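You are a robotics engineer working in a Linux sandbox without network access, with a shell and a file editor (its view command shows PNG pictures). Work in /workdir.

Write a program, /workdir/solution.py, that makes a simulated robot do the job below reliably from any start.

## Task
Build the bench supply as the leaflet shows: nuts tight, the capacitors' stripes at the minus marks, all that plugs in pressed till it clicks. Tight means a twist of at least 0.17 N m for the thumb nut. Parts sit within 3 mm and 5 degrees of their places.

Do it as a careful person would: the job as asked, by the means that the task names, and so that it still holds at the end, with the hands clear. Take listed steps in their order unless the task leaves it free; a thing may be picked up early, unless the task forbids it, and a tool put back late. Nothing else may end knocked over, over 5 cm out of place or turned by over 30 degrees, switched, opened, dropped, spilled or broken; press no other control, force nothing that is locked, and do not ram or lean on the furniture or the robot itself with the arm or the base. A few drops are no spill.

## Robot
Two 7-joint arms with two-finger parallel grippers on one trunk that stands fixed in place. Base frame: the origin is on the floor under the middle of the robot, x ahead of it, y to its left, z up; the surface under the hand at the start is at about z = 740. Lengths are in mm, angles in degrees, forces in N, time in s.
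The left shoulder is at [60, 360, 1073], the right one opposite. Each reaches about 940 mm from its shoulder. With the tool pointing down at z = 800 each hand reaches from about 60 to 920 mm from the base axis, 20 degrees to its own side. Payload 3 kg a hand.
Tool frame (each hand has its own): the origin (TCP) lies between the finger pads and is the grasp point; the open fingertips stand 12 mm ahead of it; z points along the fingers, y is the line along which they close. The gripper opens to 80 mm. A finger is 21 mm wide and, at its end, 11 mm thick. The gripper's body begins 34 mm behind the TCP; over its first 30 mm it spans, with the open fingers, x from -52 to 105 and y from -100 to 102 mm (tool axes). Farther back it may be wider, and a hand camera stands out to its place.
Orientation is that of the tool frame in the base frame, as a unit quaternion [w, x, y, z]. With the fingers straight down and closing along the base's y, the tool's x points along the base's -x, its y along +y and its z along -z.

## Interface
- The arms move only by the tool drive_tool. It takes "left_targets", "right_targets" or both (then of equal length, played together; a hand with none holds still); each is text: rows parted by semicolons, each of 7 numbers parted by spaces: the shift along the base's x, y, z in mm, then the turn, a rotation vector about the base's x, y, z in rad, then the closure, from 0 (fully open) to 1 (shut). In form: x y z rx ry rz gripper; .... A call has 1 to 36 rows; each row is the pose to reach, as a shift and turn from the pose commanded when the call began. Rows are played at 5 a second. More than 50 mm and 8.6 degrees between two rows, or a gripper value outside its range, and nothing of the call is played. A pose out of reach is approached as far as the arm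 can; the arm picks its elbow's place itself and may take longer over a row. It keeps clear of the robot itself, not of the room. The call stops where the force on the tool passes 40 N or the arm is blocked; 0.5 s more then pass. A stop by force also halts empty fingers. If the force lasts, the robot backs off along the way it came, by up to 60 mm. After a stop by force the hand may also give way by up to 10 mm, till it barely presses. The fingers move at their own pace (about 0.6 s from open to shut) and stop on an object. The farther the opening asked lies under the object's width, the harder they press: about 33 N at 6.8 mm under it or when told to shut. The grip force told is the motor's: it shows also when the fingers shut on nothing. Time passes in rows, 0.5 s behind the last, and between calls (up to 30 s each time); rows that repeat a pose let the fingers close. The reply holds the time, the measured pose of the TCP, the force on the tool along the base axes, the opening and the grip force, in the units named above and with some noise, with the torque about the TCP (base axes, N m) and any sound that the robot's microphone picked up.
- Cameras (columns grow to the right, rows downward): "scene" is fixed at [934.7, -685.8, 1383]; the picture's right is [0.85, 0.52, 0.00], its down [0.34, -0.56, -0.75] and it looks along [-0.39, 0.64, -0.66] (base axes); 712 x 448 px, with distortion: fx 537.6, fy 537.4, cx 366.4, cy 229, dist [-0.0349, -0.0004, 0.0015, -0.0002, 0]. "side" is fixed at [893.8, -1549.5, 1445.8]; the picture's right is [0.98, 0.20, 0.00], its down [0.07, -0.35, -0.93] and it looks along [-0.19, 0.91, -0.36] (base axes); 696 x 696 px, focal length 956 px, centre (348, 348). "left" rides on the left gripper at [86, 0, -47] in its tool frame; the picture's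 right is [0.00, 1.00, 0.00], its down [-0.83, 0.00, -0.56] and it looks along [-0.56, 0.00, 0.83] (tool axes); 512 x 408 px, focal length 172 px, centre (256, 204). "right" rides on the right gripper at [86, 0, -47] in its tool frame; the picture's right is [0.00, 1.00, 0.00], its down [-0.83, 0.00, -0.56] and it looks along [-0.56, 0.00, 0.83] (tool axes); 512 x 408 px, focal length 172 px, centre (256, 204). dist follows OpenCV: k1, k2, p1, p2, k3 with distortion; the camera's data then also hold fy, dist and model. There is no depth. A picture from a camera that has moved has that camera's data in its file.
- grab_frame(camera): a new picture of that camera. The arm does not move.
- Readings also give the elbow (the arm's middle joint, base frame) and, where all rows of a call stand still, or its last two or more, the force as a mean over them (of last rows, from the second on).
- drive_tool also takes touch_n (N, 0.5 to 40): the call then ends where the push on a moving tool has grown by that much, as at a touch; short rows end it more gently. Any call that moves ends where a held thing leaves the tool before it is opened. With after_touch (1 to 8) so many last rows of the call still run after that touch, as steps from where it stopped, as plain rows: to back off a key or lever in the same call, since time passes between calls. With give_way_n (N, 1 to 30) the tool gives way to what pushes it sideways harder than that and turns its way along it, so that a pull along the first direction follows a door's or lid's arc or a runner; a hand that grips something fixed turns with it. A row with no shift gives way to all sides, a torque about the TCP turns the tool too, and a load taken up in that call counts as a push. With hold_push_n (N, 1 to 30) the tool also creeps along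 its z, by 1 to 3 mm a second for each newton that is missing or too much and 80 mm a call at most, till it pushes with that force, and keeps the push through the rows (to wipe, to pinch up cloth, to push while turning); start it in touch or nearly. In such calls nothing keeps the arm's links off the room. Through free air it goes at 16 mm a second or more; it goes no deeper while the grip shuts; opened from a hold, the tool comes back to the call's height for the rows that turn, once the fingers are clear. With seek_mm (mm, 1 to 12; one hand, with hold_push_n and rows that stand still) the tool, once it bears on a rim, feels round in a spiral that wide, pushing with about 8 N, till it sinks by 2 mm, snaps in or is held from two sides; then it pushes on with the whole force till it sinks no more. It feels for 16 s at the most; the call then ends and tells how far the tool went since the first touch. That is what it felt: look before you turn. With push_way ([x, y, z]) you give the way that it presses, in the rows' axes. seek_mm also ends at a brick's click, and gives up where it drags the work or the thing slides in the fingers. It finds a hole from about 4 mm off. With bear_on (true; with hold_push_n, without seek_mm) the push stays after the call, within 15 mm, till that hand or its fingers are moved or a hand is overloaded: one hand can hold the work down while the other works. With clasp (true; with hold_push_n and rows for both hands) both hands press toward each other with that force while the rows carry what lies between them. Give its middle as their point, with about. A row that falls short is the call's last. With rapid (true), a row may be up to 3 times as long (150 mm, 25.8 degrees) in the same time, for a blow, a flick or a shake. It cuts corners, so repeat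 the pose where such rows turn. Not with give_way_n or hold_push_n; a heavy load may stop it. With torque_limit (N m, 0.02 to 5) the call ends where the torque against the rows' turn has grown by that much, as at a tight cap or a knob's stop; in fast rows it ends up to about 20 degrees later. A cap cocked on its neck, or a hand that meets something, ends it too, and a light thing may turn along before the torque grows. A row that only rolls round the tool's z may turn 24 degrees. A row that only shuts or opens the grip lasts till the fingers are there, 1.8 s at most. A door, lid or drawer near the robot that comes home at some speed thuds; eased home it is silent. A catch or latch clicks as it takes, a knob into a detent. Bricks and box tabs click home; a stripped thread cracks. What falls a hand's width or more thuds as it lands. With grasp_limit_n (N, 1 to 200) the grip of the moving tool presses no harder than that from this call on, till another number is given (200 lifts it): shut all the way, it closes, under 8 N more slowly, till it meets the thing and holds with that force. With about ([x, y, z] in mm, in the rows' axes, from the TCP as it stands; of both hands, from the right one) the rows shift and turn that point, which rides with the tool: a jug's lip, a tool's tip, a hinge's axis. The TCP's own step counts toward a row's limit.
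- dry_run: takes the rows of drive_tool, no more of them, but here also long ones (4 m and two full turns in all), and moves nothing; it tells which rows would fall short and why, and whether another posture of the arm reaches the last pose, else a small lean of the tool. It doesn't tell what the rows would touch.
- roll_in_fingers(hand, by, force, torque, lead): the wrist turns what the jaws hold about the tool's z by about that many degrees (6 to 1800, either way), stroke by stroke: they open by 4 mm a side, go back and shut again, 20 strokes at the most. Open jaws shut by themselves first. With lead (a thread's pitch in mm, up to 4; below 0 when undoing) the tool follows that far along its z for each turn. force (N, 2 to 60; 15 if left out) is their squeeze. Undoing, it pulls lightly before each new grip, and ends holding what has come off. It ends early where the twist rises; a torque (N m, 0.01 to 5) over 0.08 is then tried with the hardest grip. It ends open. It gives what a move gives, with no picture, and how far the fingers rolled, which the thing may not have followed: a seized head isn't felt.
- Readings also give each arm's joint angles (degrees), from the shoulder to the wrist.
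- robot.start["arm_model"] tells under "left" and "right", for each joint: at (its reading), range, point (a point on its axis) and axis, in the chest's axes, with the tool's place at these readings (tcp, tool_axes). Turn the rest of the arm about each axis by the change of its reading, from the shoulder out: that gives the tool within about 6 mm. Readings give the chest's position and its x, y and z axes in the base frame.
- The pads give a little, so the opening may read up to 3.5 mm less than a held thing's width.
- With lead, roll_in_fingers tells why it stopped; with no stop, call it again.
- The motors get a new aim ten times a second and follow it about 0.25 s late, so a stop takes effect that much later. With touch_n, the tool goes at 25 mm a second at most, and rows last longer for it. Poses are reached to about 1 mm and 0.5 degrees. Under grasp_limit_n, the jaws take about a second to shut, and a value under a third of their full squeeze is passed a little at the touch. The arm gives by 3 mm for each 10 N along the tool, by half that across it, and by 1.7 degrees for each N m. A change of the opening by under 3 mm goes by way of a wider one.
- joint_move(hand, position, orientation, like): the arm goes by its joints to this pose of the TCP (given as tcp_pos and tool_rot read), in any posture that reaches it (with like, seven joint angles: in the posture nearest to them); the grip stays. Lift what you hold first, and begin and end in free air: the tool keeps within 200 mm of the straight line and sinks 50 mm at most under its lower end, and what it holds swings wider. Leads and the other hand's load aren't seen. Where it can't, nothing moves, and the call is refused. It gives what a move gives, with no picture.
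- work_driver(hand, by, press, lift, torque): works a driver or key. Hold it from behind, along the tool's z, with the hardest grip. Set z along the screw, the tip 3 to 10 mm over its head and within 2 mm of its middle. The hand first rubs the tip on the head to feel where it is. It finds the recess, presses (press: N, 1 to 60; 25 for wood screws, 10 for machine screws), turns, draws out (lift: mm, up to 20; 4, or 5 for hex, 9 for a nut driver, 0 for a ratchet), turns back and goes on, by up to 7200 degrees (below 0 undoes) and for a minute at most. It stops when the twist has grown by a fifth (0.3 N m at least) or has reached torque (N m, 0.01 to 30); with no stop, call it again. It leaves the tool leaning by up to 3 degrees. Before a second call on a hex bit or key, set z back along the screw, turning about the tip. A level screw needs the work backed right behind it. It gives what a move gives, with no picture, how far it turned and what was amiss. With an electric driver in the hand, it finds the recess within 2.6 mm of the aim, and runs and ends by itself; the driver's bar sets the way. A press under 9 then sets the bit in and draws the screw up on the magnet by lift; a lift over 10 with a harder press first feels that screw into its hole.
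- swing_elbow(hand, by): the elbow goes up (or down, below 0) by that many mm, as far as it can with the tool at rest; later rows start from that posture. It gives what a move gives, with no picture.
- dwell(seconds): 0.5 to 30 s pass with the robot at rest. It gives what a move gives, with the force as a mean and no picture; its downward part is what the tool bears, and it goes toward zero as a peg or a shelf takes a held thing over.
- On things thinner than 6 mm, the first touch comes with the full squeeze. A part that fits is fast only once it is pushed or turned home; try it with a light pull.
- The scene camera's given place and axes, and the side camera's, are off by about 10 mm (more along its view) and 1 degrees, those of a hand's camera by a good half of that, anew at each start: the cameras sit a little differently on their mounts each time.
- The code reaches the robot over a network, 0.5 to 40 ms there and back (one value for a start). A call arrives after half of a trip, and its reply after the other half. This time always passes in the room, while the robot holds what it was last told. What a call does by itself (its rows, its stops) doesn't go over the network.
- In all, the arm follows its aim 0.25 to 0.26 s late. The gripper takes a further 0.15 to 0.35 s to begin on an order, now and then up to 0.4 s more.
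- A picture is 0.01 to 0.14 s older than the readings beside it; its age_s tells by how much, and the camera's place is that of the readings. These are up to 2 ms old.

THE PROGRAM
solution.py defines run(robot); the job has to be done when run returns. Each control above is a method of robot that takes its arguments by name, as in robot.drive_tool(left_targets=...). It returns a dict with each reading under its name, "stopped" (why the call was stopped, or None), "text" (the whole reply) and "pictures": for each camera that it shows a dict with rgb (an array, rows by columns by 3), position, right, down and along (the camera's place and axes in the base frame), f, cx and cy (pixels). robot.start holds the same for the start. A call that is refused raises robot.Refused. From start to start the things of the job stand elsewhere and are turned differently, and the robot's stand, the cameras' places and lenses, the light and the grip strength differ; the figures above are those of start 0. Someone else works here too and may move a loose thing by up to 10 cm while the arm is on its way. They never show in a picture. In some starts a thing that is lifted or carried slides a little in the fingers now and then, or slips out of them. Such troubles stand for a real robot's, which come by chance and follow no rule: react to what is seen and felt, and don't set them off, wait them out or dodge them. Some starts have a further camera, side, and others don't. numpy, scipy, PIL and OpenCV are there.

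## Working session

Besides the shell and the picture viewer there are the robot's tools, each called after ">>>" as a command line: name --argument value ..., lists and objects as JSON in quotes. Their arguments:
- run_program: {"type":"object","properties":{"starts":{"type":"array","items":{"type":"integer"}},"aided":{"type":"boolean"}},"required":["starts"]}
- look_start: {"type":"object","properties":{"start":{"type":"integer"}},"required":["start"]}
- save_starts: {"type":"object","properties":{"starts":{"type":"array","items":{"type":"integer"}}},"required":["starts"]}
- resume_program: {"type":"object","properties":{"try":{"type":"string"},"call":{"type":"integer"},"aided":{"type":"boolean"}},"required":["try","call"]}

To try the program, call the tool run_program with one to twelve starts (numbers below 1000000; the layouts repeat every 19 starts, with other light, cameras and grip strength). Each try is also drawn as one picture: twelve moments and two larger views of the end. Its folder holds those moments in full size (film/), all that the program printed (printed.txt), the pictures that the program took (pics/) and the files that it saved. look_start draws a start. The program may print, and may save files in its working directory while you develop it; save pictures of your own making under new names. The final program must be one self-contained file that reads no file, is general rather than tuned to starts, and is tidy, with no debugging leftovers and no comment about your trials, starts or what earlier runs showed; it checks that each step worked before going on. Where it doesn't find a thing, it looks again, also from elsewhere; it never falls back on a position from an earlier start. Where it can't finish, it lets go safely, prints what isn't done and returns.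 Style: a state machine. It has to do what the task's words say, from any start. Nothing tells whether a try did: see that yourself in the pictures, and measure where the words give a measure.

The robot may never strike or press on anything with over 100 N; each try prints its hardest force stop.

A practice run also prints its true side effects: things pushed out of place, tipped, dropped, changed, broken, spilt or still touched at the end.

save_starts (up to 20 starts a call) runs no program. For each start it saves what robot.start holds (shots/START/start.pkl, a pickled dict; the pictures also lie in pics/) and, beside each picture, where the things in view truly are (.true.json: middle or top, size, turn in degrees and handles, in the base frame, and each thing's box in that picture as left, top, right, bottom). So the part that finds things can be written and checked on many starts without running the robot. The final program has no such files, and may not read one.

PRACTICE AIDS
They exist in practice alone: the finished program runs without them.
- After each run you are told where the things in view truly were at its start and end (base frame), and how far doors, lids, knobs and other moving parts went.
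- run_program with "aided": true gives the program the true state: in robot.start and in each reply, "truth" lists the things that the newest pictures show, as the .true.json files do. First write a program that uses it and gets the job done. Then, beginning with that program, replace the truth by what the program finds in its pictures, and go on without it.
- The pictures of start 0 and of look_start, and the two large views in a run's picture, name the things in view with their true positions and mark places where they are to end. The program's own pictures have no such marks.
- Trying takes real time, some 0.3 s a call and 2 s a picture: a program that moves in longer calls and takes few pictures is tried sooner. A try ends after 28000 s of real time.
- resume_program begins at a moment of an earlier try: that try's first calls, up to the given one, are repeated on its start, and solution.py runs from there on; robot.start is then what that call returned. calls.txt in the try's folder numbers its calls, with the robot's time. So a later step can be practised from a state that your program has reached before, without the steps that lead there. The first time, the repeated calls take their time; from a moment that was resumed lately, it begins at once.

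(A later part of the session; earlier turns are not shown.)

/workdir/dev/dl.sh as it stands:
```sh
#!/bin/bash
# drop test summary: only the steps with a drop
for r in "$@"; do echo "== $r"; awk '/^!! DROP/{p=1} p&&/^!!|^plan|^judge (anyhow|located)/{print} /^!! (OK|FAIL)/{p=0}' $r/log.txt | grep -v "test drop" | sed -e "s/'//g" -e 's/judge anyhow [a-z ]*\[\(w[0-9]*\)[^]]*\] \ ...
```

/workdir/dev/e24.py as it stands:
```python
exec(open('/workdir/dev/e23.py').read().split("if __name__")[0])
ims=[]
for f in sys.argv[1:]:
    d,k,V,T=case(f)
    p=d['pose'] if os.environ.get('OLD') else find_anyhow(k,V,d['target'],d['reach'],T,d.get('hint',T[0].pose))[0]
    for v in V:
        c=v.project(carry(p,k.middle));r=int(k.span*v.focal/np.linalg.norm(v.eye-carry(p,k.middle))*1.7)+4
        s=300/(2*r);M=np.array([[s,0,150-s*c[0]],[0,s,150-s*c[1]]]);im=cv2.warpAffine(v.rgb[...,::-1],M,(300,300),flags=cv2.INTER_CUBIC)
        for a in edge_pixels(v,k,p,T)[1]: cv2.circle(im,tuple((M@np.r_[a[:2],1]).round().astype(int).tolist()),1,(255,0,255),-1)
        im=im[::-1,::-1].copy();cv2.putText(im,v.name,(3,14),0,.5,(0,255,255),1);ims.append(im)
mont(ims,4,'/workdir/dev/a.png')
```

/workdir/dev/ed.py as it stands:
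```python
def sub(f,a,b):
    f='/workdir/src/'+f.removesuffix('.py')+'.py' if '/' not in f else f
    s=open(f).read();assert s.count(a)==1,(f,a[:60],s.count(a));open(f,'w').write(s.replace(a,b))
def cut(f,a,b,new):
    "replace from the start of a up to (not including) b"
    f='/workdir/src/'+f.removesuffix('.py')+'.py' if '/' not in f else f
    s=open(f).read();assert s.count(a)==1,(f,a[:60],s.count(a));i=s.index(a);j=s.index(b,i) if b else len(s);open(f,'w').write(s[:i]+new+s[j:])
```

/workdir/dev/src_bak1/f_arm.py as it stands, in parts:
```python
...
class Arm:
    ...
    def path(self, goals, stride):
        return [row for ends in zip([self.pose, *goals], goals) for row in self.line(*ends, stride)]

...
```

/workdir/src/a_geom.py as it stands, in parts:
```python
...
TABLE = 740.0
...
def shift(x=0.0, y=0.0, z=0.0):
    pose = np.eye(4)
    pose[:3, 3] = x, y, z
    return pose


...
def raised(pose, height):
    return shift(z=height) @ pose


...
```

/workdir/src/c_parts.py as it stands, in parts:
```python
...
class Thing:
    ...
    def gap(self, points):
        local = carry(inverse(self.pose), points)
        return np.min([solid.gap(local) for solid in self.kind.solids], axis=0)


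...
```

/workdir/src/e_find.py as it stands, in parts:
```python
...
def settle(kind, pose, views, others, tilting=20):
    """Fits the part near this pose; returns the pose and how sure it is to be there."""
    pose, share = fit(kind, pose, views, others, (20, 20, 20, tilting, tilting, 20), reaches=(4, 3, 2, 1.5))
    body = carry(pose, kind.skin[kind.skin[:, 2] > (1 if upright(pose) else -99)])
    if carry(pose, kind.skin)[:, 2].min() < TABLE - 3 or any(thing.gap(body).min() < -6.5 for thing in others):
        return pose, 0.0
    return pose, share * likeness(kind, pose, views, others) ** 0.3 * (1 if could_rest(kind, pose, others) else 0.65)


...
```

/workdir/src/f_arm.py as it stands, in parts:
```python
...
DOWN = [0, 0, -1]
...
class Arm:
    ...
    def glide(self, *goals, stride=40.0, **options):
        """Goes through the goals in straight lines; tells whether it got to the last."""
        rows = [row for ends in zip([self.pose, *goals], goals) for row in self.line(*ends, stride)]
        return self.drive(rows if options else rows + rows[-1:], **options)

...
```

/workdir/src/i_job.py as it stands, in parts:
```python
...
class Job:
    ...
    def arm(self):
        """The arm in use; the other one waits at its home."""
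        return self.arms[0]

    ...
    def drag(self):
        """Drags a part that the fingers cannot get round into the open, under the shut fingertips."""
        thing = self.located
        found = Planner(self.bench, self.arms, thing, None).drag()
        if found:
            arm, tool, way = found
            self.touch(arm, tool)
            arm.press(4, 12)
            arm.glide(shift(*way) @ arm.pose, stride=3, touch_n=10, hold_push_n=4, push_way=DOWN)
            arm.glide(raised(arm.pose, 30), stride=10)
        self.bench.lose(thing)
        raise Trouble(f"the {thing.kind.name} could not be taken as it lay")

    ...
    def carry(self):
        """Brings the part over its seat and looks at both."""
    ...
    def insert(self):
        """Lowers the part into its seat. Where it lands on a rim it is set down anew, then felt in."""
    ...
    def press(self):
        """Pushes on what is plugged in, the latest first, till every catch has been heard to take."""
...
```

```bash
cd /workdir && cat > dev/dl2.sh <<'E'
#!/bin/bash
W=165 dev/dl.sh "$@" | sed -e 's/ ease [^ ]*//; s/ open [^ ]* cost [^ ]*//; s/ bank -\?0 / /; s/ could not be taken as it lay//' | awk '/^  plan/{sub(/ \[.*/,"")} /^  any/{sub(/ \[[^|]*\| yaw [^ ]*/,"")} /^!! DROP/{if(b)printf "%s",b; b=$0"\n";n=0;next} /^!! OK/{ if($NF<=2) print $0; else printf "%s%s\n",b,$0; b="";next} /^!! FAIL/{printf "%s%s\n",b,$0;b="";next} /^==/{if(b)printf "%s",b;b="";print;next} {b=b $0 "\n"} END{printf "%s",b}'
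E
chmod +x dev/dl2.sh; dev/dl2.sh runs/033_start106 runs/033_start107; grep -h "force" runs/033_start10[567]/log.txt | grep -i stop | cut -c1-330
```

```text
== runs/033_start106
!! OK clamp disc 79 s setbacks 1
!! DROP capacitor row 8 at [ 615. -152.  797.]
  any w055 90 tilt 72.1] [ 660. -223.  754.] 0.69
  any w059 30 tilt 71.0] [ 660. -223.  754.] 0.78
!! T drag(the capacitor)
  any w063 90 tilt 88.0] [ 652. -227.  750.] 0.69
  plan REST right score -1.11 w 22 z 18 lean 31->31 yaw 107->0
  any w068 90 tilt 90.0] [448. 117. 750.] 0.58
  plan REST right score 0.26 w 22 z 15 lean -0->0 yaw 181->180
  any w073 90 tilt 90.0] [451. 118. 750.] 0.61
  plan REST right score -0.11 w 22 z 27 lean 31->-58 yaw -0->60
  any w078 90 tilt 90.0] [440.  37. 750.] 0.70
  plan REST right score -1.01 w 22 z 14 lean 0->0 yaw 171->60
  any w083 90 tilt 90.0] [451. 114. 750.] 0.74
  plan REST right score -0.12 w 22 z 12 lean -0->0 yaw 240->180
  any w088 90 tilt 90.0] [450. 115. 749.] 0.77
  plan REST right score -0.11 w 22 z 27 lean 31->-58 yaw -0->60
  any w093 90 tilt 90.0] [433.  63. 750.] 0.64
  plan REST right score 0.24 w 22 z 24 lean 0->0 yaw 48->150
  any w098 90 tilt 90.0] [453. 121. 751.] 0.67
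  plan PLUG right score 0.28 w 22 z 27 lean 31->-59 yaw -29->-91
!! OK capacitor 549 s setbacks 9
!! OK relay 170 s setbacks 2
!! DROP rectifier row 3 at [ 627. -169.  786.]
  any w119 90 tilt 90.0] [ 662. -216.  749.] 0.78
  any w123 30 tilt 90.0] [ 662. -215.  750.] 0.59
  plan REST right score -0.36 w 21 z 9 lean -15->25 yaw 99->60
  any w128 90 tilt 41.3] [446. 110. 748.] 0.55
  plan PLUG right score 0.85 w 21 z 19 lean 25->-16 yaw 240->-51
!! T insert(the rectifier did not go in)
  plan PLUG right score 0.85 w 21 z 19 lean 25->-16 yaw 240->-51
!! T insert(the rectifier did not go in)
  plan REST right score 0.94 w 21 z 19 lean -15->-16 yaw -51->-30
  any w135 90 tilt 41.3] [422.  39. 748.] 0.56
  plan PLUG right score 0.92 w 21 z 19 lean 0->-41 yaw 151->129
!! OK rectifier 278 s setbacks 5
!! DROP fuse carrier row 7 at [651. -66. 809.]
  any w141 90 tilt 177.2] [673. -98. 768.] 0.48
  any w145 30 tilt 176.3] [672. -99. 769.] 0.59
  plan REST right score -0.59 w 16 z -10 lean -46->25 bank 4 yaw -48->0
  any w150 90 tilt 81.2] [445. 118. 746.] 0.55
  plan REST right score 0.20 w 16 z 7 lean 25->-56 yaw 180->150
  any w155 90 tilt 0.0] [447. 117. 759.] 0.75
  plan PLUG right score 0.99 w 16 z 14 lean 0->0 yaw -52->-61
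!! OK fuse carrier 214 s setbacks 3
!! DROP heat sink row 7 at [682. -96. 784.]
  any w161 90 tilt 86.0] [ 709. -111.  775.] 0.36
  any w165 30 tilt 90.0] [ 710. -110.  776.] 0.39
  any w169 90 tilt 89.8] [ 699. -114.  770.] 0.72
  any w173 30 tilt 89.6] [ 703. -120.  770.] 0.76
  plan REST right score 0.09 w 50 z 12 lean -0->0 bank 15 yaw -57->-30
  any w178 90 tilt 90.0] [417.  42. 754.] 0.72
  plan REST right score 0.52 w 50 z 30 lean -39->25 yaw 150->120
  any w183 90 tilt 27.6] [417.  41. 763.] 0.71
  plan PLUG right score 0.87 w 50 z 38 lean -15->13 yaw 121->-51
!! OK heat sink 246 s setbacks 3
!! OK fan 132 s setbacks 2
!! DROP panel row 8 at [679. -98. 776.]
  any w204 90 tilt 61.0] [721. -41. 810.] 0.18
  any w208 90 tilt 78.1] [812. -59. 816.] 0.19
  any w212 90 tilt 0.0] [755. -69. 780.] 0.28
  any w216 90 tilt 32.9] [706. -87. 801.] 0.23
!! FAIL panel lost 96 s
== runs/033_start107
!! DROP clamp disc row 9 at [569.  49. 829.]
  any w036 90 tilt 180.0] [499.  54. 746.] 0.78
  any w040 30 tilt 180.0] [499.  54. 746.] 0.88
  plan REST left score -2.67 w 44 z -10 lean 25->15 yaw -54->30
!! T pick(the fingers did not get the clamp disc)
  any w044 90 tilt 180.0] [499.  54. 746.] 0.92
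!! T drag(the clamp disc)
  any w048 90 tilt 180.0] [468.  54. 746.] 0.89
  plan REST right score -2.61 w 44 z -4 lean 0->0 yaw 120->60
  any w053 90 tilt 180.0] [379. 137. 746.] 0.83
  plan REST right score -2.60 w 44 z -4 lean 0->0 yaw 244->240
  any w058 90 tilt 180.0] [380. 139. 746.] 0.79
  plan REST right score -2.61 w 44 z -4 lean 0->0 yaw 2->-30
  any w063 90 tilt 180.0] [402.  62. 746.] 0.84
  plan REST right score -2.61 w 44 z -4 lean 0->0 yaw 199->210
  any w068 90 tilt 180.0] [402.  61. 746.] 0.81
  plan REST right score -2.61 w 44 z -4 lean 0->0 yaw -30->-30
  any w073 90 tilt 180.0] [401.  62. 746.] 0.87
  plan REST right score -2.61 w 44 z -4 lean 0->0 yaw 199->210
!! FAIL clamp disc time 527 s
!! DROP thumb nut row 5 at [566.  22. 819.]
  any w089 90 tilt 90.0] [554. 109. 751.] 0.64
  any w093 30 tilt 90.0] [554. 109. 751.] 0.77
  plan REST right score -0.18 w 24 z 10 lean -39->-15 yaw 127->150
  any w098 90 tilt 51.3] [424. 175. 750.] 0.79
  plan SCREW right score 0.89 w 24 z 21 lean -30->21 yaw -31->-65
!! OK thumb nut 148 s setbacks 3
!! OK capacitor 173 s setbacks 2
!! DROP relay row 6 at [592. -98. 800.]
  any w123 90 tilt 90.0] [ 630. -116.  759.] 0.72
  any w127 30 tilt 90.0] [ 635. -121.  759.] 0.66
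  plan REST right score -0.15 w 26 z 7 lean 0->0 yaw 140->150
  any w132 90 tilt 90.0] [516. 130. 750.] 0.75
  plan REST right score 0.55 w 26 z 13 lean 15->-39 yaw -29->-30
  any w137 90 tilt 41.3] [442. 159. 752.] 0.58
  plan PLUG right score 0.82 w 26 z 25 lean 25->-16 yaw -30->132
!! OK relay 210 s setbacks 3
!! DROP rectifier row 4 at [ 619. -153.  797.]
  any w143 90 tilt 180.0] [ 661. -219.  750.] 0.62
  any w147 30 tilt 180.0] [ 661. -218.  751.] 0.71
  plan REST right score -0.62 w 21 z -6 lean -30->31 yaw 100->30
  any w152 90 tilt 90.0] [436. 157. 750.] 0.62
  plan REST right score 0.60 w 21 z 13 lean 25->-15 yaw 213->210
  any w157 90 tilt 41.3] [438. 158. 749.] 0.53
  plan PLUG right score 0.87 w 21 z 19 lean 15->-26 yaw 209->132
!! OK rectifier 207 s setbacks 3
!! DROP fuse carrier row 7 at [651. -51. 809.]
  any w163 90 tilt 87.5] [686. -89. 757.] 0.61
  any w167 30 tilt 87.8] [687. -89. 757.] 0.65
!! T drag(the fuse carrier)
  any w171 90 tilt 91.4] [ 681. -118.  757.] 0.65
  plan REST right score 0.03 w 16 z 7 lean 0->0 yaw -66->0
  any w176 90 tilt 81.2] [515. 130. 746.] 0.51
  plan PLUG right score 0.38 w 16 z 13 lean -39->42 yaw 179->154
!! OK fuse carrier 188 s setbacks 3
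!! DROP heat sink row 4 at [ 735. -153.  789.]
  any w182 90 tilt 92.3] [ 774. -190.  790.] 0.46
  any w186 30 tilt 90.0] [ 775. -191.  787.] 0.52
  plan REST right score 0.52 w 50 z 30 lean -39->25 yaw 135->120
!! T pick(something is in the way to the heat sink)
  any w190 90 tilt 90.0] [ 770. -186.  787.] 0.51
  plan REST right score 0.45 w 50 z 32 lean 15->-53 yaw 134->150
!! T pick(something is in the way to the heat sink)
  any w194 90 tilt 90.0] [ 775. -191.  787.] 0.45
  any w198 30 tilt 90.0] [ 770. -185.  788.] 0.48
  any w202 90 tilt 90.0] [ 775. -191.  787.] 0.43
  any w206 30 tilt 90.0] [ 770. -186.  787.] 0.55
  plan REST right score 0.44 w 50 z 44 lean 15->-53 yaw 135->0
!! T pick(something is in the way to the heat sink)
  any w210 90 tilt 90.0] [ 775. -191.  787.] 0.46
  any w214 30 tilt 90.0] [ 770. -186.  787.] 0.53
  plan REST right score -0.11 w 50 z 34 lean 25->-39 yaw 135->90
!! T pick(something is in the way to the heat sink)
  any w218 90 tilt 90.0] [ 775. -191.  787.] 0.48
  any w222 30 tilt 90.0] [ 770. -186.  787.] 0.52
  plan REST right score -0.26 w 50 z 16 lean 0->0 yaw 135->210
!! T pick(something is in the way to the heat sink)
  any w226 90 tilt 90.0] [ 775. -191.  787.] 0.49
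  any w230 30 tilt 90.0] [ 770. -186.  787.] 0.55
!! T drag(the heat sink)
  any w234 90 tilt 90.0] [ 780. -200.  787.] 0.76
  plan REST right score 0.52 w 50 z 37 lean 25->-39 yaw -45->0
  any w239 90 tilt 27.6] [442. 161. 764.] 0.65
  plan PLUG right score 0.97 w 50 z 38 lean 0->28 yaw 181->132
!! OK heat sink 528 s setbacks 8
!! DROP fan row 9 at [724. -40. 781.]
  any w245 90 tilt 90.0] [739. -49. 746.] 0.75
!! T drag(the fan)
  any w249 90 tilt 90.0] [776. -59. 746.] 0.80
  any w253 30 tilt 90.0] [776. -59. 746.] 0.82
!! T drag(the fan)
  any w257 90 tilt 90.0] [808. -40. 746.] 0.82
  any w261 30 tilt 90.0] [808. -40. 746.] 0.84
!! T drag(the fan)
  any w265 90 tilt 90.0] [826. -39. 746.] 0.75
!! T drag(the fan)
  any w269 90 tilt 90.0] [840. -39. 746.] 0.85
!! T drag(the fan)
  any w273 90 tilt 90.0] [828. -26. 747.] 0.82
!! T drag(the fan)
  any w277 90 tilt 90.0] [809. -26. 747.] 0.81
!! T drag(the fan)
  any w281 90 tilt 90.0] [829. -26. 746.] 0.79
!! T drag(the fan)
  any w285 90 tilt 90.0] [810. -25. 747.] 0.81
!! T drag(the fan)
  any w289 90 tilt 90.0] [828. -25. 746.] 0.77
!! T drag(the fan)
  any w293 90 tilt 90.0] [809. -25. 747.] 0.78
!! T drag(the fan)
  any w297 90 tilt 90.0] [827. -24. 746.] 0.83
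!! T drag(the fan)
!! FAIL fan time 543 s
!! OK panel 81 s setbacks 1
!! OK meter 87 s setbacks 1
!! OK red knob 87 s setbacks 1
!! OK blue knob 93 s setbacks 1
   #54 t=109 drive l n=22 last=[0.1, -0.3, -38.5] {'touch_n': 4} -> 485.0 -38.4 55.9 F[-0.7, -2.0, 1.7] M[0.02, -0.02, -0.02] op 12.8 g 25 stopped in row 5 (left hand): the force on the tool changed by as much as was asked; the commanded pose now lies on the row's line, as far along as the tool got
   #55 t=111 drive l n=28 last=[0.0, 0.0, -38.7] {'touch_n': 8} -> 485.1 -38.4 55.9 F[-0.5, 0.1, 0.3] M[-0.02, 0.0, -0.01] op 12.8 g 25 stopped in row 6 (left hand): the force on the tool changed by as much as was asked; the commanded pose now lies on the row's line, as far along as the tool got
   #56 t=117 drive l n=30 last=[0.0, 0.0, -41.2] {'touch_n': 13} -> 485.2 -38.9 24.4 F[-1.1, 0.6, 1.1] M[-0.02, -0.02, -0.01] op 12.8 g 25 stopped in row 27 (left hand): the force on the tool changed by as much as was asked; the commanded pose now lies on the row's line, as far along as the tool got
   #72 t=140 drive l n=22 last=[0.0, 1.1, -38.7] {'touch_n': 4} -> 613.4 -136.6 55.8 F[0.1, 0.6, 0.5] M[-0.04, 0.03, 0.02] op 13.0 g 25 stopped in row 5 (left hand): the force on the tool changed by as much as was asked; the commanded pose now lies on the row's line, as far along as the tool got
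   #73 t=146 drive l n=29 last=[0.0, 0.0, -39.2] {'touch_n': 8} -> 612.8 -136.0 23.5 F[0.2, -0.5, 0.1] M[0.02, -0.01, 0.02] op 13.0 g 25 stopped in row 27 (left hand): the force on the tool changed by as much as was asked; the commanded pose now lies on the row's line, as far along as the tool got
   #89 t=175 drive l n=35 last=[0.1, 0.0, -65.1] {'touch_n': 4} -> 555.1 16.6 42.4 F[0.6, 0.6, -2.3] M[-0.03, 0.02, 0.01] op 56.8 g 24 stopped in row 34 (left hand): the force on the tool changed by as much as was asked; the commanded pose now lies on the row's line, as far along as the tool got
   #105 t=201 drive l n=15 last=[-0.3, -0.7, -24.5] {'touch_n': 4} -> 471.2 -60.8 39.2 F[-0.5, 0.8, -0.3] M[-0.02, -0.03, -0.02] op 19.2 g 25 stopped in row 13 (left hand): the force on the tool changed by as much as was asked; the commanded pose now lies on the row's line, as far along as the tool got
   #133 t=257 drive l n=20 last=[-0.3, -0.1, -35.3] {'touch_n': 4} -> 554.6 15.7 56.2 F[0.6, 0.1, 0.5] M[0.01, 0.0, 0.01] op 16.9 g 25 stopped in row 19 (left hand): the force on the tool changed by as much as was asked; the commanded pose now lies on the row's line, as far along as the tool got
   #149 t=279 drive l n=13 last=[-0.0, 0.9, -21.8] {'touch_n': 4} -> 483.4 -38.4 47.2 F[1.5, -0.4, 0.0] M[0.0, 0.02, -0.03] op 22.9 g 25 stopped in row 9 (left hand): the force on the tool changed by as much as was asked; the commanded pose now lies on the row's line, as far along as the tool got
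   #164 t=303 drive l n=14 last=[0.2, -0.1, -22.4] {'touch_n': 4} -> 610.9 -136.3 46.9 F[-1.1, 0.8, -0.1] M[0.03, -0.05, -0.01] op 21.5 g 25 stopped in row 9 (left hand): the force on the tool changed by as much as was asked; the commanded pose now lies on the row's line, as far along as the tool got
   #204 t=401 drive l n=13 last=[0.1, -0.3, -21.8] {'touch_n': 4} -> 554.4 16.5 81.8 F[-0.4, 0.4, 0.2] M[0.0, 0.0, 0.04] op 21.7 g 25 stopped in row 9 (left hand): the force on the tool changed by as much as was asked; the commanded pose now lies on the row's line, as far along as the tool got
   #239 t=484 drive r n=10 last=[0.0, 0.0, -12.0] {'touch_n': 4} -> 647.0 -143.8 42.5 F[-0.3, 0.1, -1.0] M[-0.03, -0.02, 0.01] op 0.0 g 18 stopped in row 8 (right hand): the force on the tool changed by as much as was asked; the commanded pose now lies on the row's line, as far along as the tool got
   #240 t=486 drive r n=16 last=[40.0, 0.0, 0.0] {'touch_n': 10, 'hold_push_n': 4, 'push_way': [0, 0, -1]} -> 661.4 -144.5 42.6 F[0.9, 1.0, 0.0] M[-0.02, 0.03, -0.03] op 0.0 g 0 stops so far: 1, the hardest at 40 N / stopped in row 8 (right hand): the force on the tool passed its limit at 40 N (the readings are from after the st
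   #263 t=553 drive l n=9 last=[0.2, 0.2, -12.7] {'touch_n': 4} -> 530.4 -90.8 75.2 F[0.2, 0.2, 0.7] M[-0.02, 0.01, 0.04] op 20.7 g 25 stops so far: 1, the hardest at 40 N / stopped in row 5 (left hand): the force on the tool changed by as much as was asked; the commanded pose now lies on the row's line, as far along as the tool
   #264 t=555 drive l n=12 last=[0.0, 0.0, -13.9] {'touch_n': 8} -> 530.1 -91.6 75.1 F[-0.2, 1.4, 1.1] M[-0.02, 0.02, 0.02] op 20.7 g 25 stops so far: 1, the hardest at 40 N / stopped in row 5 (left hand): the force on the tool changed by as much as was asked; the commanded pose now lies on the row's line, as far along as the to
   #267 t=559 drive l n=9 last=[-0.8, -0.6, -12.3] {'touch_n': 4} -> 530.9 -90.5 75.0 F[0.1, 0.2, -0.2] M[0.03, -0.03, 0.02] op 20.7 g 25 stops so far: 1, the hardest at 40 N / stopped in row 4 (left hand): the force on the tool changed by as much as was asked; the commanded pose now lies on the row's line, as far along as the t
   #268 t=561 drive l n=12 last=[0.0, 0.0, -13.7] {'touch_n': 8} -> 530.9 -91.2 73.0 F[0.3, 0.7, 0.0] M[0.03, 0.03, 0.05] op 20.7 g 25 stops so far: 1, the hardest at 40 N / stopped in row 6 (left hand): the force on the tool changed by as much as was asked; the commanded pose now lies on the row's line, as far along as the tool
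   #270 t=571 drive l n=10 last=[0.0, 0.0, -12.0] {'touch_n': 16} -> 530.8 -92.5 67.6 F[-0.7, -0.3, -0.1] M[-0.03, 0.01, 0.04] op 20.8 g 25 stops so far: 1, the hardest at 40 N / stopped in row 8 (left hand): the force on the tool changed by as much as was asked; the commanded pose now lies on the row's line, as far along as the
   #313 t=678 drive r n=9 last=[0.2, -0.5, -13.5] {'touch_n': 4} -> 558.1 -95.4 66.2 F[0.1, -0.5, 0.7] M[-0.01, 0.01, -0.01] op 20.8 g 25 stops so far: 1, the hardest at 40 N / stopped in row 5 (right hand): the force on the tool changed by as much as was asked; the commanded pose now lies on the row's line, as far along as the 
   #314 t=680 drive r n=12 last=[0.0, 0.0, -14.6] {'touch_n': 8} -> 558.2 -95.1 66.2 F[0.7, 0.5, 1.1] M[-0.06, 0.03, -0.02] op 20.7 g 25 stops so far: 1, the hardest at 40 N / stopped in row 5 (right hand): the force on the tool changed by as much as was asked; the commanded pose now lies on the row's line, as far along as the t
   #317 t=684 drive r n=9 last=[-0.4, -0.3, -12.4] {'touch_n': 4} -> 557.9 -95.2 66.3 F[0.6, -0.3, -0.6] M[0.01, -0.01, 0.01] op 20.7 g 25 stops so far: 1, the hardest at 40 N / stopped in row 5 (right hand): the force on the tool changed by as much as was asked; the commanded pose now lies on the row's line, as far along as the
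< truncated lines 204-409 >
... 0.0, -12.0] {'touch_n': 16} -> 575.7 -88.5 57.5 F[0.4, 0.0, -0.2] M[0.06, 0.03, -0.02] op 25.0 g 34 stops so far: 1, the hardest at 40 N / stopped in row 8 (right hand): the force on the tool changed by as much as was asked; the commanded pose now lies on the row's line, as far along as the
   #635 t=1584 drive r n=8 last=[0.7, -0.6, -10.2] {'touch_n': 4} -> 436.2 157.5 21.5 F[0.2, 0.0, 0.0] M[-0.04, 0.02, 0.05] op 20.8 g 33 stops so far: 1, the hardest at 40 N / stopped in row 5 (right hand): the force on the tool changed by as much as was asked; the commanded pose now lies on the row's line, as far along as the t
   #657 t=1638 drive r n=7 last=[-0.7, 0.3, -9.6] {'touch_n': 4} -> 441.2 159.5 26.8 F[-0.3, -0.2, -0.4] M[-0.01, 0.02, -0.01] op 20.9 g 33 stops so far: 1, the hardest at 40 N / stopped in row 3 (right hand): the force on the tool changed by as much as was asked; the commanded pose now lies on the row's line, as far along as th
   #680 t=1689 drive r n=9 last=[-0.4, 0.1, -12.5] {'touch_n': 4} -> 510.9 -18.8 53.6 F[0.3, 0.4, -0.9] M[0.07, 0.06, 0.02] op 20.8 g 33 heard: snap / stops so far: 1, the hardest at 40 N / stopped in row 7 (right hand): the force on the tool changed by as much as was asked; the commanded pose now lies on the row's line, as far 
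   #681 t=1691 drive r n=10 last=[0.0, 0.0, -12.0] {'touch_n': 16} -> 511.2 -18.5 53.4 F[-1.0, 0.0, 0.8] M[0.14, 0.08, 0.03] op 20.8 g 33 stops so far: 1, the hardest at 40 N / stopped in row 7 (right hand): the force on the tool changed by as much as was asked; the commanded pose now lies on the row's line, as far along as the 
   #713 t=1767 drive r n=10 last=[0.0, 0.0, -12.0] {'touch_n': 4} -> 681.8 -77.5 37.4 F[0.2, 0.8, 0.4] M[-0.01, 0.05, 0.02] op 0.0 g 19 stops so far: 1, the hardest at 40 N / stopped in row 7 (right hand): the force on the tool changed by as much as was asked; the commanded pose now lies on the row's line, as far along as the to
   #734 t=1824 drive r n=8 last=[0.1, -0.1, -10.6] {'touch_n': 4} -> 500.8 130.8 14.0 F[-0.2, -0.2, -0.3] M[-0.03, 0.01, -0.02] op 15.2 g 33 stops so far: 1, the hardest at 40 N / stopped in row 4 (right hand): the force on the tool changed by as much as was asked; the commanded pose now lies on the row's line, as far along as t
   #756 t=1878 drive r n=19 last=[-0.1, 0.6, -32.7] {'touch_n': 4} -> 614.4 4.7 79.9 F[-3.1, 0.4, -0.1] M[0.03, 0.09, -0.03] op 15.0 g 33 stops so far: 1, the hardest at 40 N / stopped in row 5 (right hand): the force on the tool changed by as much as was asked; the commanded pose now lies on the row's line, as far along as the 
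   #757 t=1880 drive r n=24 last=[0.0, 0.0, -32.9] {'touch_n': 8} -> 615.4 4.6 80.7 F[-1.9, 1.9, 1.3] M[0.03, 0.04, 0.0] op 15.0 g 33 stops so far: 1, the hardest at 40 N / stopped in row 5 (right hand): the force on the tool changed by as much as was asked; the commanded pose now lies on the row's line, as far along as the tool
   #760 t=1884 drive r n=19 last=[0.1, 0.4, -32.9] {'touch_n': 4} -> 614.3 4.6 79.8 F[-2.5, 1.4, -0.3] M[0.08, 0.04, 0.03] op 15.0 g 33 stops so far: 1, the hardest at 40 N / stopped in row 5 (right hand): the force on the tool changed by as much as was asked; the commanded pose now lies on the row's line, as far along as the to
   #761 t=1887 drive r n=24 last=[0.0, 0.0, -32.8] {'touch_n': 8} -> 615.4 4.3 64.7 F[-0.6, -0.2, -1.5] M[0.04, -0.07, -0.03] op 15.0 g 33 stops so far: 1, the hardest at 40 N / stopped in row 15 (right hand): the force on the tool changed by as much as was asked; the commanded pose now lies on the row's line, as far along as th
   #762 t=1890 drive r n=16 last=[0.0, 0.0, -20.2] {'touch_n': 13} -> 614.9 4.6 56.7 F[-3.5, -0.4, -0.4] M[-0.22, -0.31, -0.09] op 15.0 g 33 heard: snap / stops so far: 1, the hardest at 40 N / stopped in row 11 (right hand): the force on the tool changed by as much as was asked; the commanded pose now lies on the row's line, as
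   #793 t=1972 drive r n=8 last=[-0.5, 0.1, -41.3] {'touch_n': 5} -> 766.7 -182.9 77.2 F[0.2, -0.4, -0.1] M[-0.05, 0.03, -0.01] op 61.8 g 0 stops so far: 1, the hardest at 40 N / stopped in row 7 (right hand): the force on the tool changed by as much as was asked; the commanded pose now lies on the row's line, as far along as th
   #794 t=1972 drive r n=3 last=[0.7, -0.6, -13.9] {'touch_n': 5} -> 766.6 -182.7 76.9 F[-0.9, -1.0, 1.1] M[-0.03, 0.06, -0.02] op 61.8 g 0 stops so far: 1, the hardest at 40 N / stopped in row 2 (right hand): the force on the tool changed by as much as was asked; the commanded pose now lies on the row's line, as far along as th
   #807 t=2020 drive r n=8 last=[0.3, -1.0, -41.3] {'touch_n': 5} -> 779.4 -195.4 76.1 F[-0.1, -0.1, -0.2] M[-0.01, -0.02, -0.02] op 61.8 g 0 stops so far: 1, the hardest at 40 N / stopped in row 6 (right hand): the force on the tool changed by as much as was asked; the commanded pose now lies on the row's line, as far along as 
   #808 t=2021 drive r n=5 last=[0.2, -0.0, -16.7] {'touch_n': 5} -> 779.5 -195.4 75.9 F[0.1, -0.7, 1.3] M[-0.07, 0.01, -0.02] op 61.6 g 0 stops so far: 1, the hardest at 40 N / stopped in row 3 (right hand): the force on the tool changed by as much as was asked; the commanded pose now lies on the row's line, as far along as the
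   #845 t=2129 drive r n=8 last=[0.1, 0.4, -40.8] {'touch_n': 5} -> 788.8 -202.8 74.4 F[-0.1, 0.2, 0.6] M[-0.03, 0.0, 0.05] op 61.7 g 0 stops so far: 1, the hardest at 40 N / stopped in row 7 (right hand): the force on the tool changed by as much as was asked; the commanded pose now lies on the row's line, as far along as the to
   #846 t=2130 drive r n=2 last=[-0.4, -1.0, -10.0] {'touch_n': 5} -> 788.8 -203.1 74.3 F[-0.2, 0.2, 0.6] M[-0.03, 0.02, 0.02] op 61.7 g 0 stops so far: 1, the hardest at 40 N / stopped in row 2 (right hand): the force on the tool changed by as much as was asked; the commanded pose now lies on the row's line, as far along as the
   #867 t=2194 drive r n=8 last=[-0.5, -0.1, -41.1] {'touch_n': 5} -> 780.9 -196.0 77.2 F[-0.3, 0.4, 0.7] M[-0.01, 0.02, 0.04] op 61.9 g 0 stops so far: 1, the hardest at 40 N / stopped in row 8 (right hand): the force on the tool changed by as much as was asked; the commanded pose now lies on the row's line, as far along as the
   #868 t=2194 drive r n=2 last=[0.2, -0.5, -9.8] {'touch_n': 5} -> 780.8 -196.1 77.3 F[-0.6, 0.1, 0.9] M[0.0, 0.03, 0.01] op 61.9 g 0 stops so far: 1, the hardest at 40 N / stopped in row 2 (right hand): the force on the tool changed by as much as was asked; the commanded pose now lies on the row's line, as far along as the too
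   #889 t=2257 drive r n=8 last=[-0.6, 0.3, -40.6] {'touch_n': 5} -> 768.3 -183.5 73.9 F[0.5, -0.7, 0.9] M[-0.01, 0.0, 0.04] op 61.7 g 0 stops so far: 1, the hardest at 40 N / stopped in row 6 (right hand): the force on the tool changed by as much as was asked; the commanded pose now lies on the row's line, as far along as the t
   #890 t=2258 drive r n=5 last=[-0.2, -0.5, -18.7] {'touch_n': 5} -> 768.1 -184.1 74.2 F[0.2, 0.2, 0.5] M[-0.04, 0.01, -0.02] op 61.7 g 0 stops so far: 1, the hardest at 40 N / stopped in row 3 (right hand): the force on the tool changed by as much as was asked; the commanded pose now lies on the row's line, as far along as the
   #912 t=2321 drive r n=10 last=[0.0, 0.0, -12.0] {'touch_n': 4} -> 773.1 -189.0 74.1 F[0.7, -0.4, 0.0] M[-0.02, -0.03, -0.01] op 0.3 g 26 stops so far: 1, the hardest at 40 N / stopped in row 8 (right hand): the force on the tool changed by as much as was asked; the commanded pose now lies on the row's line, as far along as th
   #933 t=2372 drive r n=8 last=[-0.3, -0.1, -10.1] {'touch_n': 4} -> 441.0 160.4 43.6 F[-0.6, 0.0, 0.3] M[-0.04, -0.06, 0.04] op 49.7 g 34 stops so far: 1, the hardest at 40 N / stopped in row 4 (right hand): the force on the tool changed by as much as was asked; the commanded pose now lies on the row's line, as far along as th
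   #955 t=2422 drive r n=9 last=[-0.6, 0.9, -13.3] {'touch_n': 4} -> 624.9 -13.1 63.4 F[-0.5, -0.6, -0.2] M[-0.01, -0.01, -0.02] op 49.4 g 33 stops so far: 1, the hardest at 40 N / stopped in row 3 (right hand): the force on the tool changed by as much as was asked; the commanded pose now lies on the row's line, as far along as 
   #956 t=2423 drive r n=14 last=[0.0, 0.0, -17.3] {'touch_n': 8} -> 624.8 -13.4 62.9 F[0.7, -1.4, -0.3] M[-0.07, -0.05, 0.01] op 49.4 g 33 stops so far: 1, the hardest at 40 N / stopped in row 6 (right hand): the force on the tool changed by as much as was asked; the commanded pose now lies on the row's line, as far along as th
   #959 t=2427 drive r n=9 last=[-0.7, 1.1, -13.0] {'touch_n': 4} -> 625.4 -13.8 62.5 F[1.9, -1.4, -2.2] M[-0.06, -0.08, 0.01] op 49.4 g 32 stops so far: 1, the hardest at 40 N / stopped in row 4 (right hand): the force on the tool changed by as much as was asked; the commanded pose now lies on the row's line, as far along as th
   #960 t=2428 drive r n=13 last=[0.0, 0.0, -16.4] {'touch_n': 8} -> 624.8 -12.7 58.6 F[0.6, -0.1, -2.3] M[-0.31, -0.07, 0.03] op 49.6 g 32 heard: snap / stops so far: 1, the hardest at 40 N / stopped in row 7 (right hand): the force on the tool changed by as much as was asked; the commanded pose now lies on the row's line, as f
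   #984 t=2485 drive r n=10 last=[0.0, 0.0, -12.0] {'touch_n': 4} -> 739.0 -49.9 23.8 F[0.0, -0.9, 0.9] M[0.02, -0.01, 0.01] op 0.0 g 18 stops so far: 1, the hardest at 40 N / stopped in row 8 (right hand): the force on the tool changed by as much as was asked; the commanded pose now lies on the row's line, as far along as the t
   #1006 t=2550 drive r n=10 last=[0.0, 0.0, -12.0] {'touch_n': 4} -> 776.5 -58.5 26.5 F[-0.9, -0.4, 0.0] M[0.02, 0.02, 0.03] op 0.0 g 26 stops so far: 1, the hardest at 40 N / stopped in row 9 (right hand): the force on the tool changed by as much as was asked; the commanded pose now lies on the row's line, as far along as the 
   #1028 t=2619 drive r n=10 last=[0.0, 0.0, -12.0] {'touch_n': 4} -> 809.2 -40.5 27.7 F[-0.4, -0.4, 0.6] M[0.02, -0.05, -0.03] op 0.1 g 24 stops so far: 1, the hardest at 40 N / stopped in row 9 (right hand): the force on the tool changed by as much as was asked; the commanded pose now lies on the row's line, as far along as th
   #1041 t=2654 drive r n=10 last=[0.0, 0.0, -12.0] {'touch_n': 4} -> 825.0 -38.6 27.6 F[-0.3, 0.2, 1.1] M[-0.01, 0.0, 0.01] op 0.0 g 26 stops so far: 1, the hardest at 40 N / stopped in row 7 (right hand): the force on the tool changed by as much as was asked; the commanded pose now lies on the row's line, as far along as the t
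   #1054 t=2688 drive r n=10 last=[0.0, 0.0, -12.0] {'touch_n': 4} -> 841.7 -40.8 27.6 F[0.3, -1.5, 0.3] M[0.01, 0.02, -0.01] op 0.1 g 26 stops so far: 1, the hardest at 40 N / stopped in row 8 (right hand): the force on the tool changed by as much as was asked; the commanded pose now lies on the row's line, as far along as the 
   #1068 t=2732 drive r n=10 last=[0.0, 0.0, -12.0] {'touch_n': 4} -> 828.8 -26.7 27.6 F[-0.2, -0.5, 0.7] M[-0.03, 0.03, -0.03] op 0.2 g 26 stops so far: 1, the hardest at 40 N / stopped in row 9 (right hand): the force on the tool changed by as much as was asked; the commanded pose now lies on the row's line, as far along as th
   #1082 t=2774 drive r n=10 last=[0.0, 0.0, -12.0] {'touch_n': 4} -> 809.4 -25.4 27.9 F[-0.3, -0.1, -0.3] M[0.01, 0.01, -0.04] op 0.0 g 26 stops so far: 1, the hardest at 40 N / stopped in row 7 (right hand): the force on the tool changed by as much as was asked; the commanded pose now lies on the row's line, as far along as th
   #1096 t=2817 drive r n=10 last=[0.0, 0.0, -12.0] {'touch_n': 4} -> 829.2 -25.5 27.8 F[-0.1, 0.3, -1.4] M[0.01, 0.03, 0.01] op 0.0 g 26 stops so far: 1, the hardest at 40 N / stopped in row 9 (right hand): the force on the tool changed by as much as was asked; the commanded pose now lies on the row's line, as far along as the 
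   #1110 t=2859 drive r n=10 last=[0.0, 0.0, -12.0] {'touch_n': 4} -> 810.0 -25.4 27.8 F[0.3, 0.3, 1.0] M[-0.01, -0.04, -0.01] op 0.0 g 23 stops so far: 1, the hardest at 40 N / stopped in row 8 (right hand): the force on the tool changed by as much as was asked; the commanded pose now lies on the row's line, as far along as the
   #1124 t=2900 drive r n=10 last=[0.0, 0.0, -12.0] {'touch_n': 4} -> 829.2 -25.4 27.6 F[-0.4, -0.4, 1.0] M[0.01, -0.01, 0.02] op 0.0 g 26 stops so far: 1, the hardest at 40 N / stopped in row 9 (right hand): the force on the tool changed by as much as was asked; the commanded pose now lies on the row's line, as far along as the
   #1138 t=2944 drive r n=10 last=[0.0, 0.0, -12.0] {'touch_n': 4} -> 809.3 -25.4 27.7 F[-0.5, -0.3, 0.8] M[0.01, 0.02, -0.01] op 0.0 g 24 stops so far: 1, the hardest at 40 N / stopped in row 9 (right hand): the force on the tool changed by as much as was asked; the commanded pose now lies on the row's line, as far along as the
   #1152 t=2985 drive r n=10 last=[0.0, 0.0, -12.0] {'touch_n': 4} -> 826.6 -25.0 27.7 F[-0.5, 0.0, -0.4] M[0.0, -0.02, -0.04] op 0.0 g 26 stops so far: 1, the hardest at 40 N / stopped in row 7 (right hand): the force on the tool changed by as much as was asked; the commanded pose now lies on the row's line, as far along as the
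   #1191 t=3078 drive r n=9 last=[0.5, -0.1, -13.7] {'touch_n': 4} -> 646.4 -146.6 67.0 F[-0.3, -0.4, -0.8] M[0.05, 0.12, 0.02] op 42.0 g 33 heard: snap / stops so far: 1, the hardest at 40 N / stopped in row 8 (right hand): the force on the tool changed by as much as was asked; the commanded pose now lies on the row's line, as 
   #1237 t=3177 drive r n=9 last=[0.0, 0.0, -10.2] {'touch_n': 4} -> 694.0 -104.2 76.4 F[0.1, 0.7, -0.1] M[0.0, 0.0, -0.03] op 0.0 g 25 heard: snap / stops so far: 1, the hardest at 40 N / stopped in row 7 (right hand): the force on the tool changed by as much as was asked; the commanded pose now lies on the row's line, as far a
   #1281 t=3274 drive r n=9 last=[0.0, 0.0, -10.2] {'touch_n': 4} -> 660.9 -135.0 83.5 F[-0.7, -0.1, 0.5] M[-0.01, 0.01, 0.01] op 0.0 g 25 heard: snap / stops so far: 1, the hardest at 40 N / stopped in row 8 (right hand): the force on the tool changed by as much as was asked; the commanded pose now lies on the row's line, as fa
   #1319 t=3372 drive r n=7 last=[-0.0, 0.1, -9.2] {'touch_n': 4} -> 632.9 -159.3 82.2 F[-1.4, -0.3, -0.7] M[-0.03, 0.04, -0.01] op 19.9 g 33 stops so far: 1, the hardest at 40 N / stopped in row 6 (right hand): the force on the tool changed by as much as was asked; the commanded pose now lies on the row's line, as far along as 
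   #1326 t=3384 drive r n=9 last=[0.0, 0.0, -10.0] {'touch_n': 4} -> 633.0 -158.3 83.4 F[-0.1, 0.0, 0.6] M[0.04, -0.01, 0.02] op 0.3 g 25 heard: snap / stops so far: 1, the hardest at 40 N / stopped in row 7 (right hand): the force on the tool changed by as much as was asked; the commanded pose now lies on the row's line, as far
```

```bash
cd /workdir && python3 - <<'E'
import sys;sys.path.insert(0,'dev')
from ed import *
sub('e_find.py','''    if carry(pose, kind.skin)[:, 2].min() < TABLE - 3 or any(thing.gap(body).min() < -6.5 for thing in others):
        return pose, 0.0
''','''    taken = any(thing.gap(body).min() < -6.5 or np.median(thing.gap(carry(pose, kind.core))) < 0 for thing in others)
    if taken or carry(pose, kind.skin)[:, 2].min() < TABLE - 3:
        return pose, 0.0
''')
sub('i_job.py','''            arm.press(4, 12)
            arm.glide(shift(*way) @ arm.pose, stride=3, touch_n=10, hold_push_n=4, push_way=DOWN)
''','''            strokes = round(np.linalg.norm(way) / 10)
            for stroke in range(strokes):
                arm.press(4, 3 if stroke else 12)
                bearing = raised(arm.pose, -1.3)
                if not arm.glide(bearing, shift(*way / strokes) @ bearing, stride=3, touch_n=12):
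                    break
''')
E
OLD=1 OMP_NUM_THREADS=1 python3 dev/e24.py runs/033_start107/any_w186.pkl runs/033_start106/any_w165.pkl runs/033_start105/any_w165.pkl runs/033_start106/any_w204.pkl
```

```text
(no output)
```

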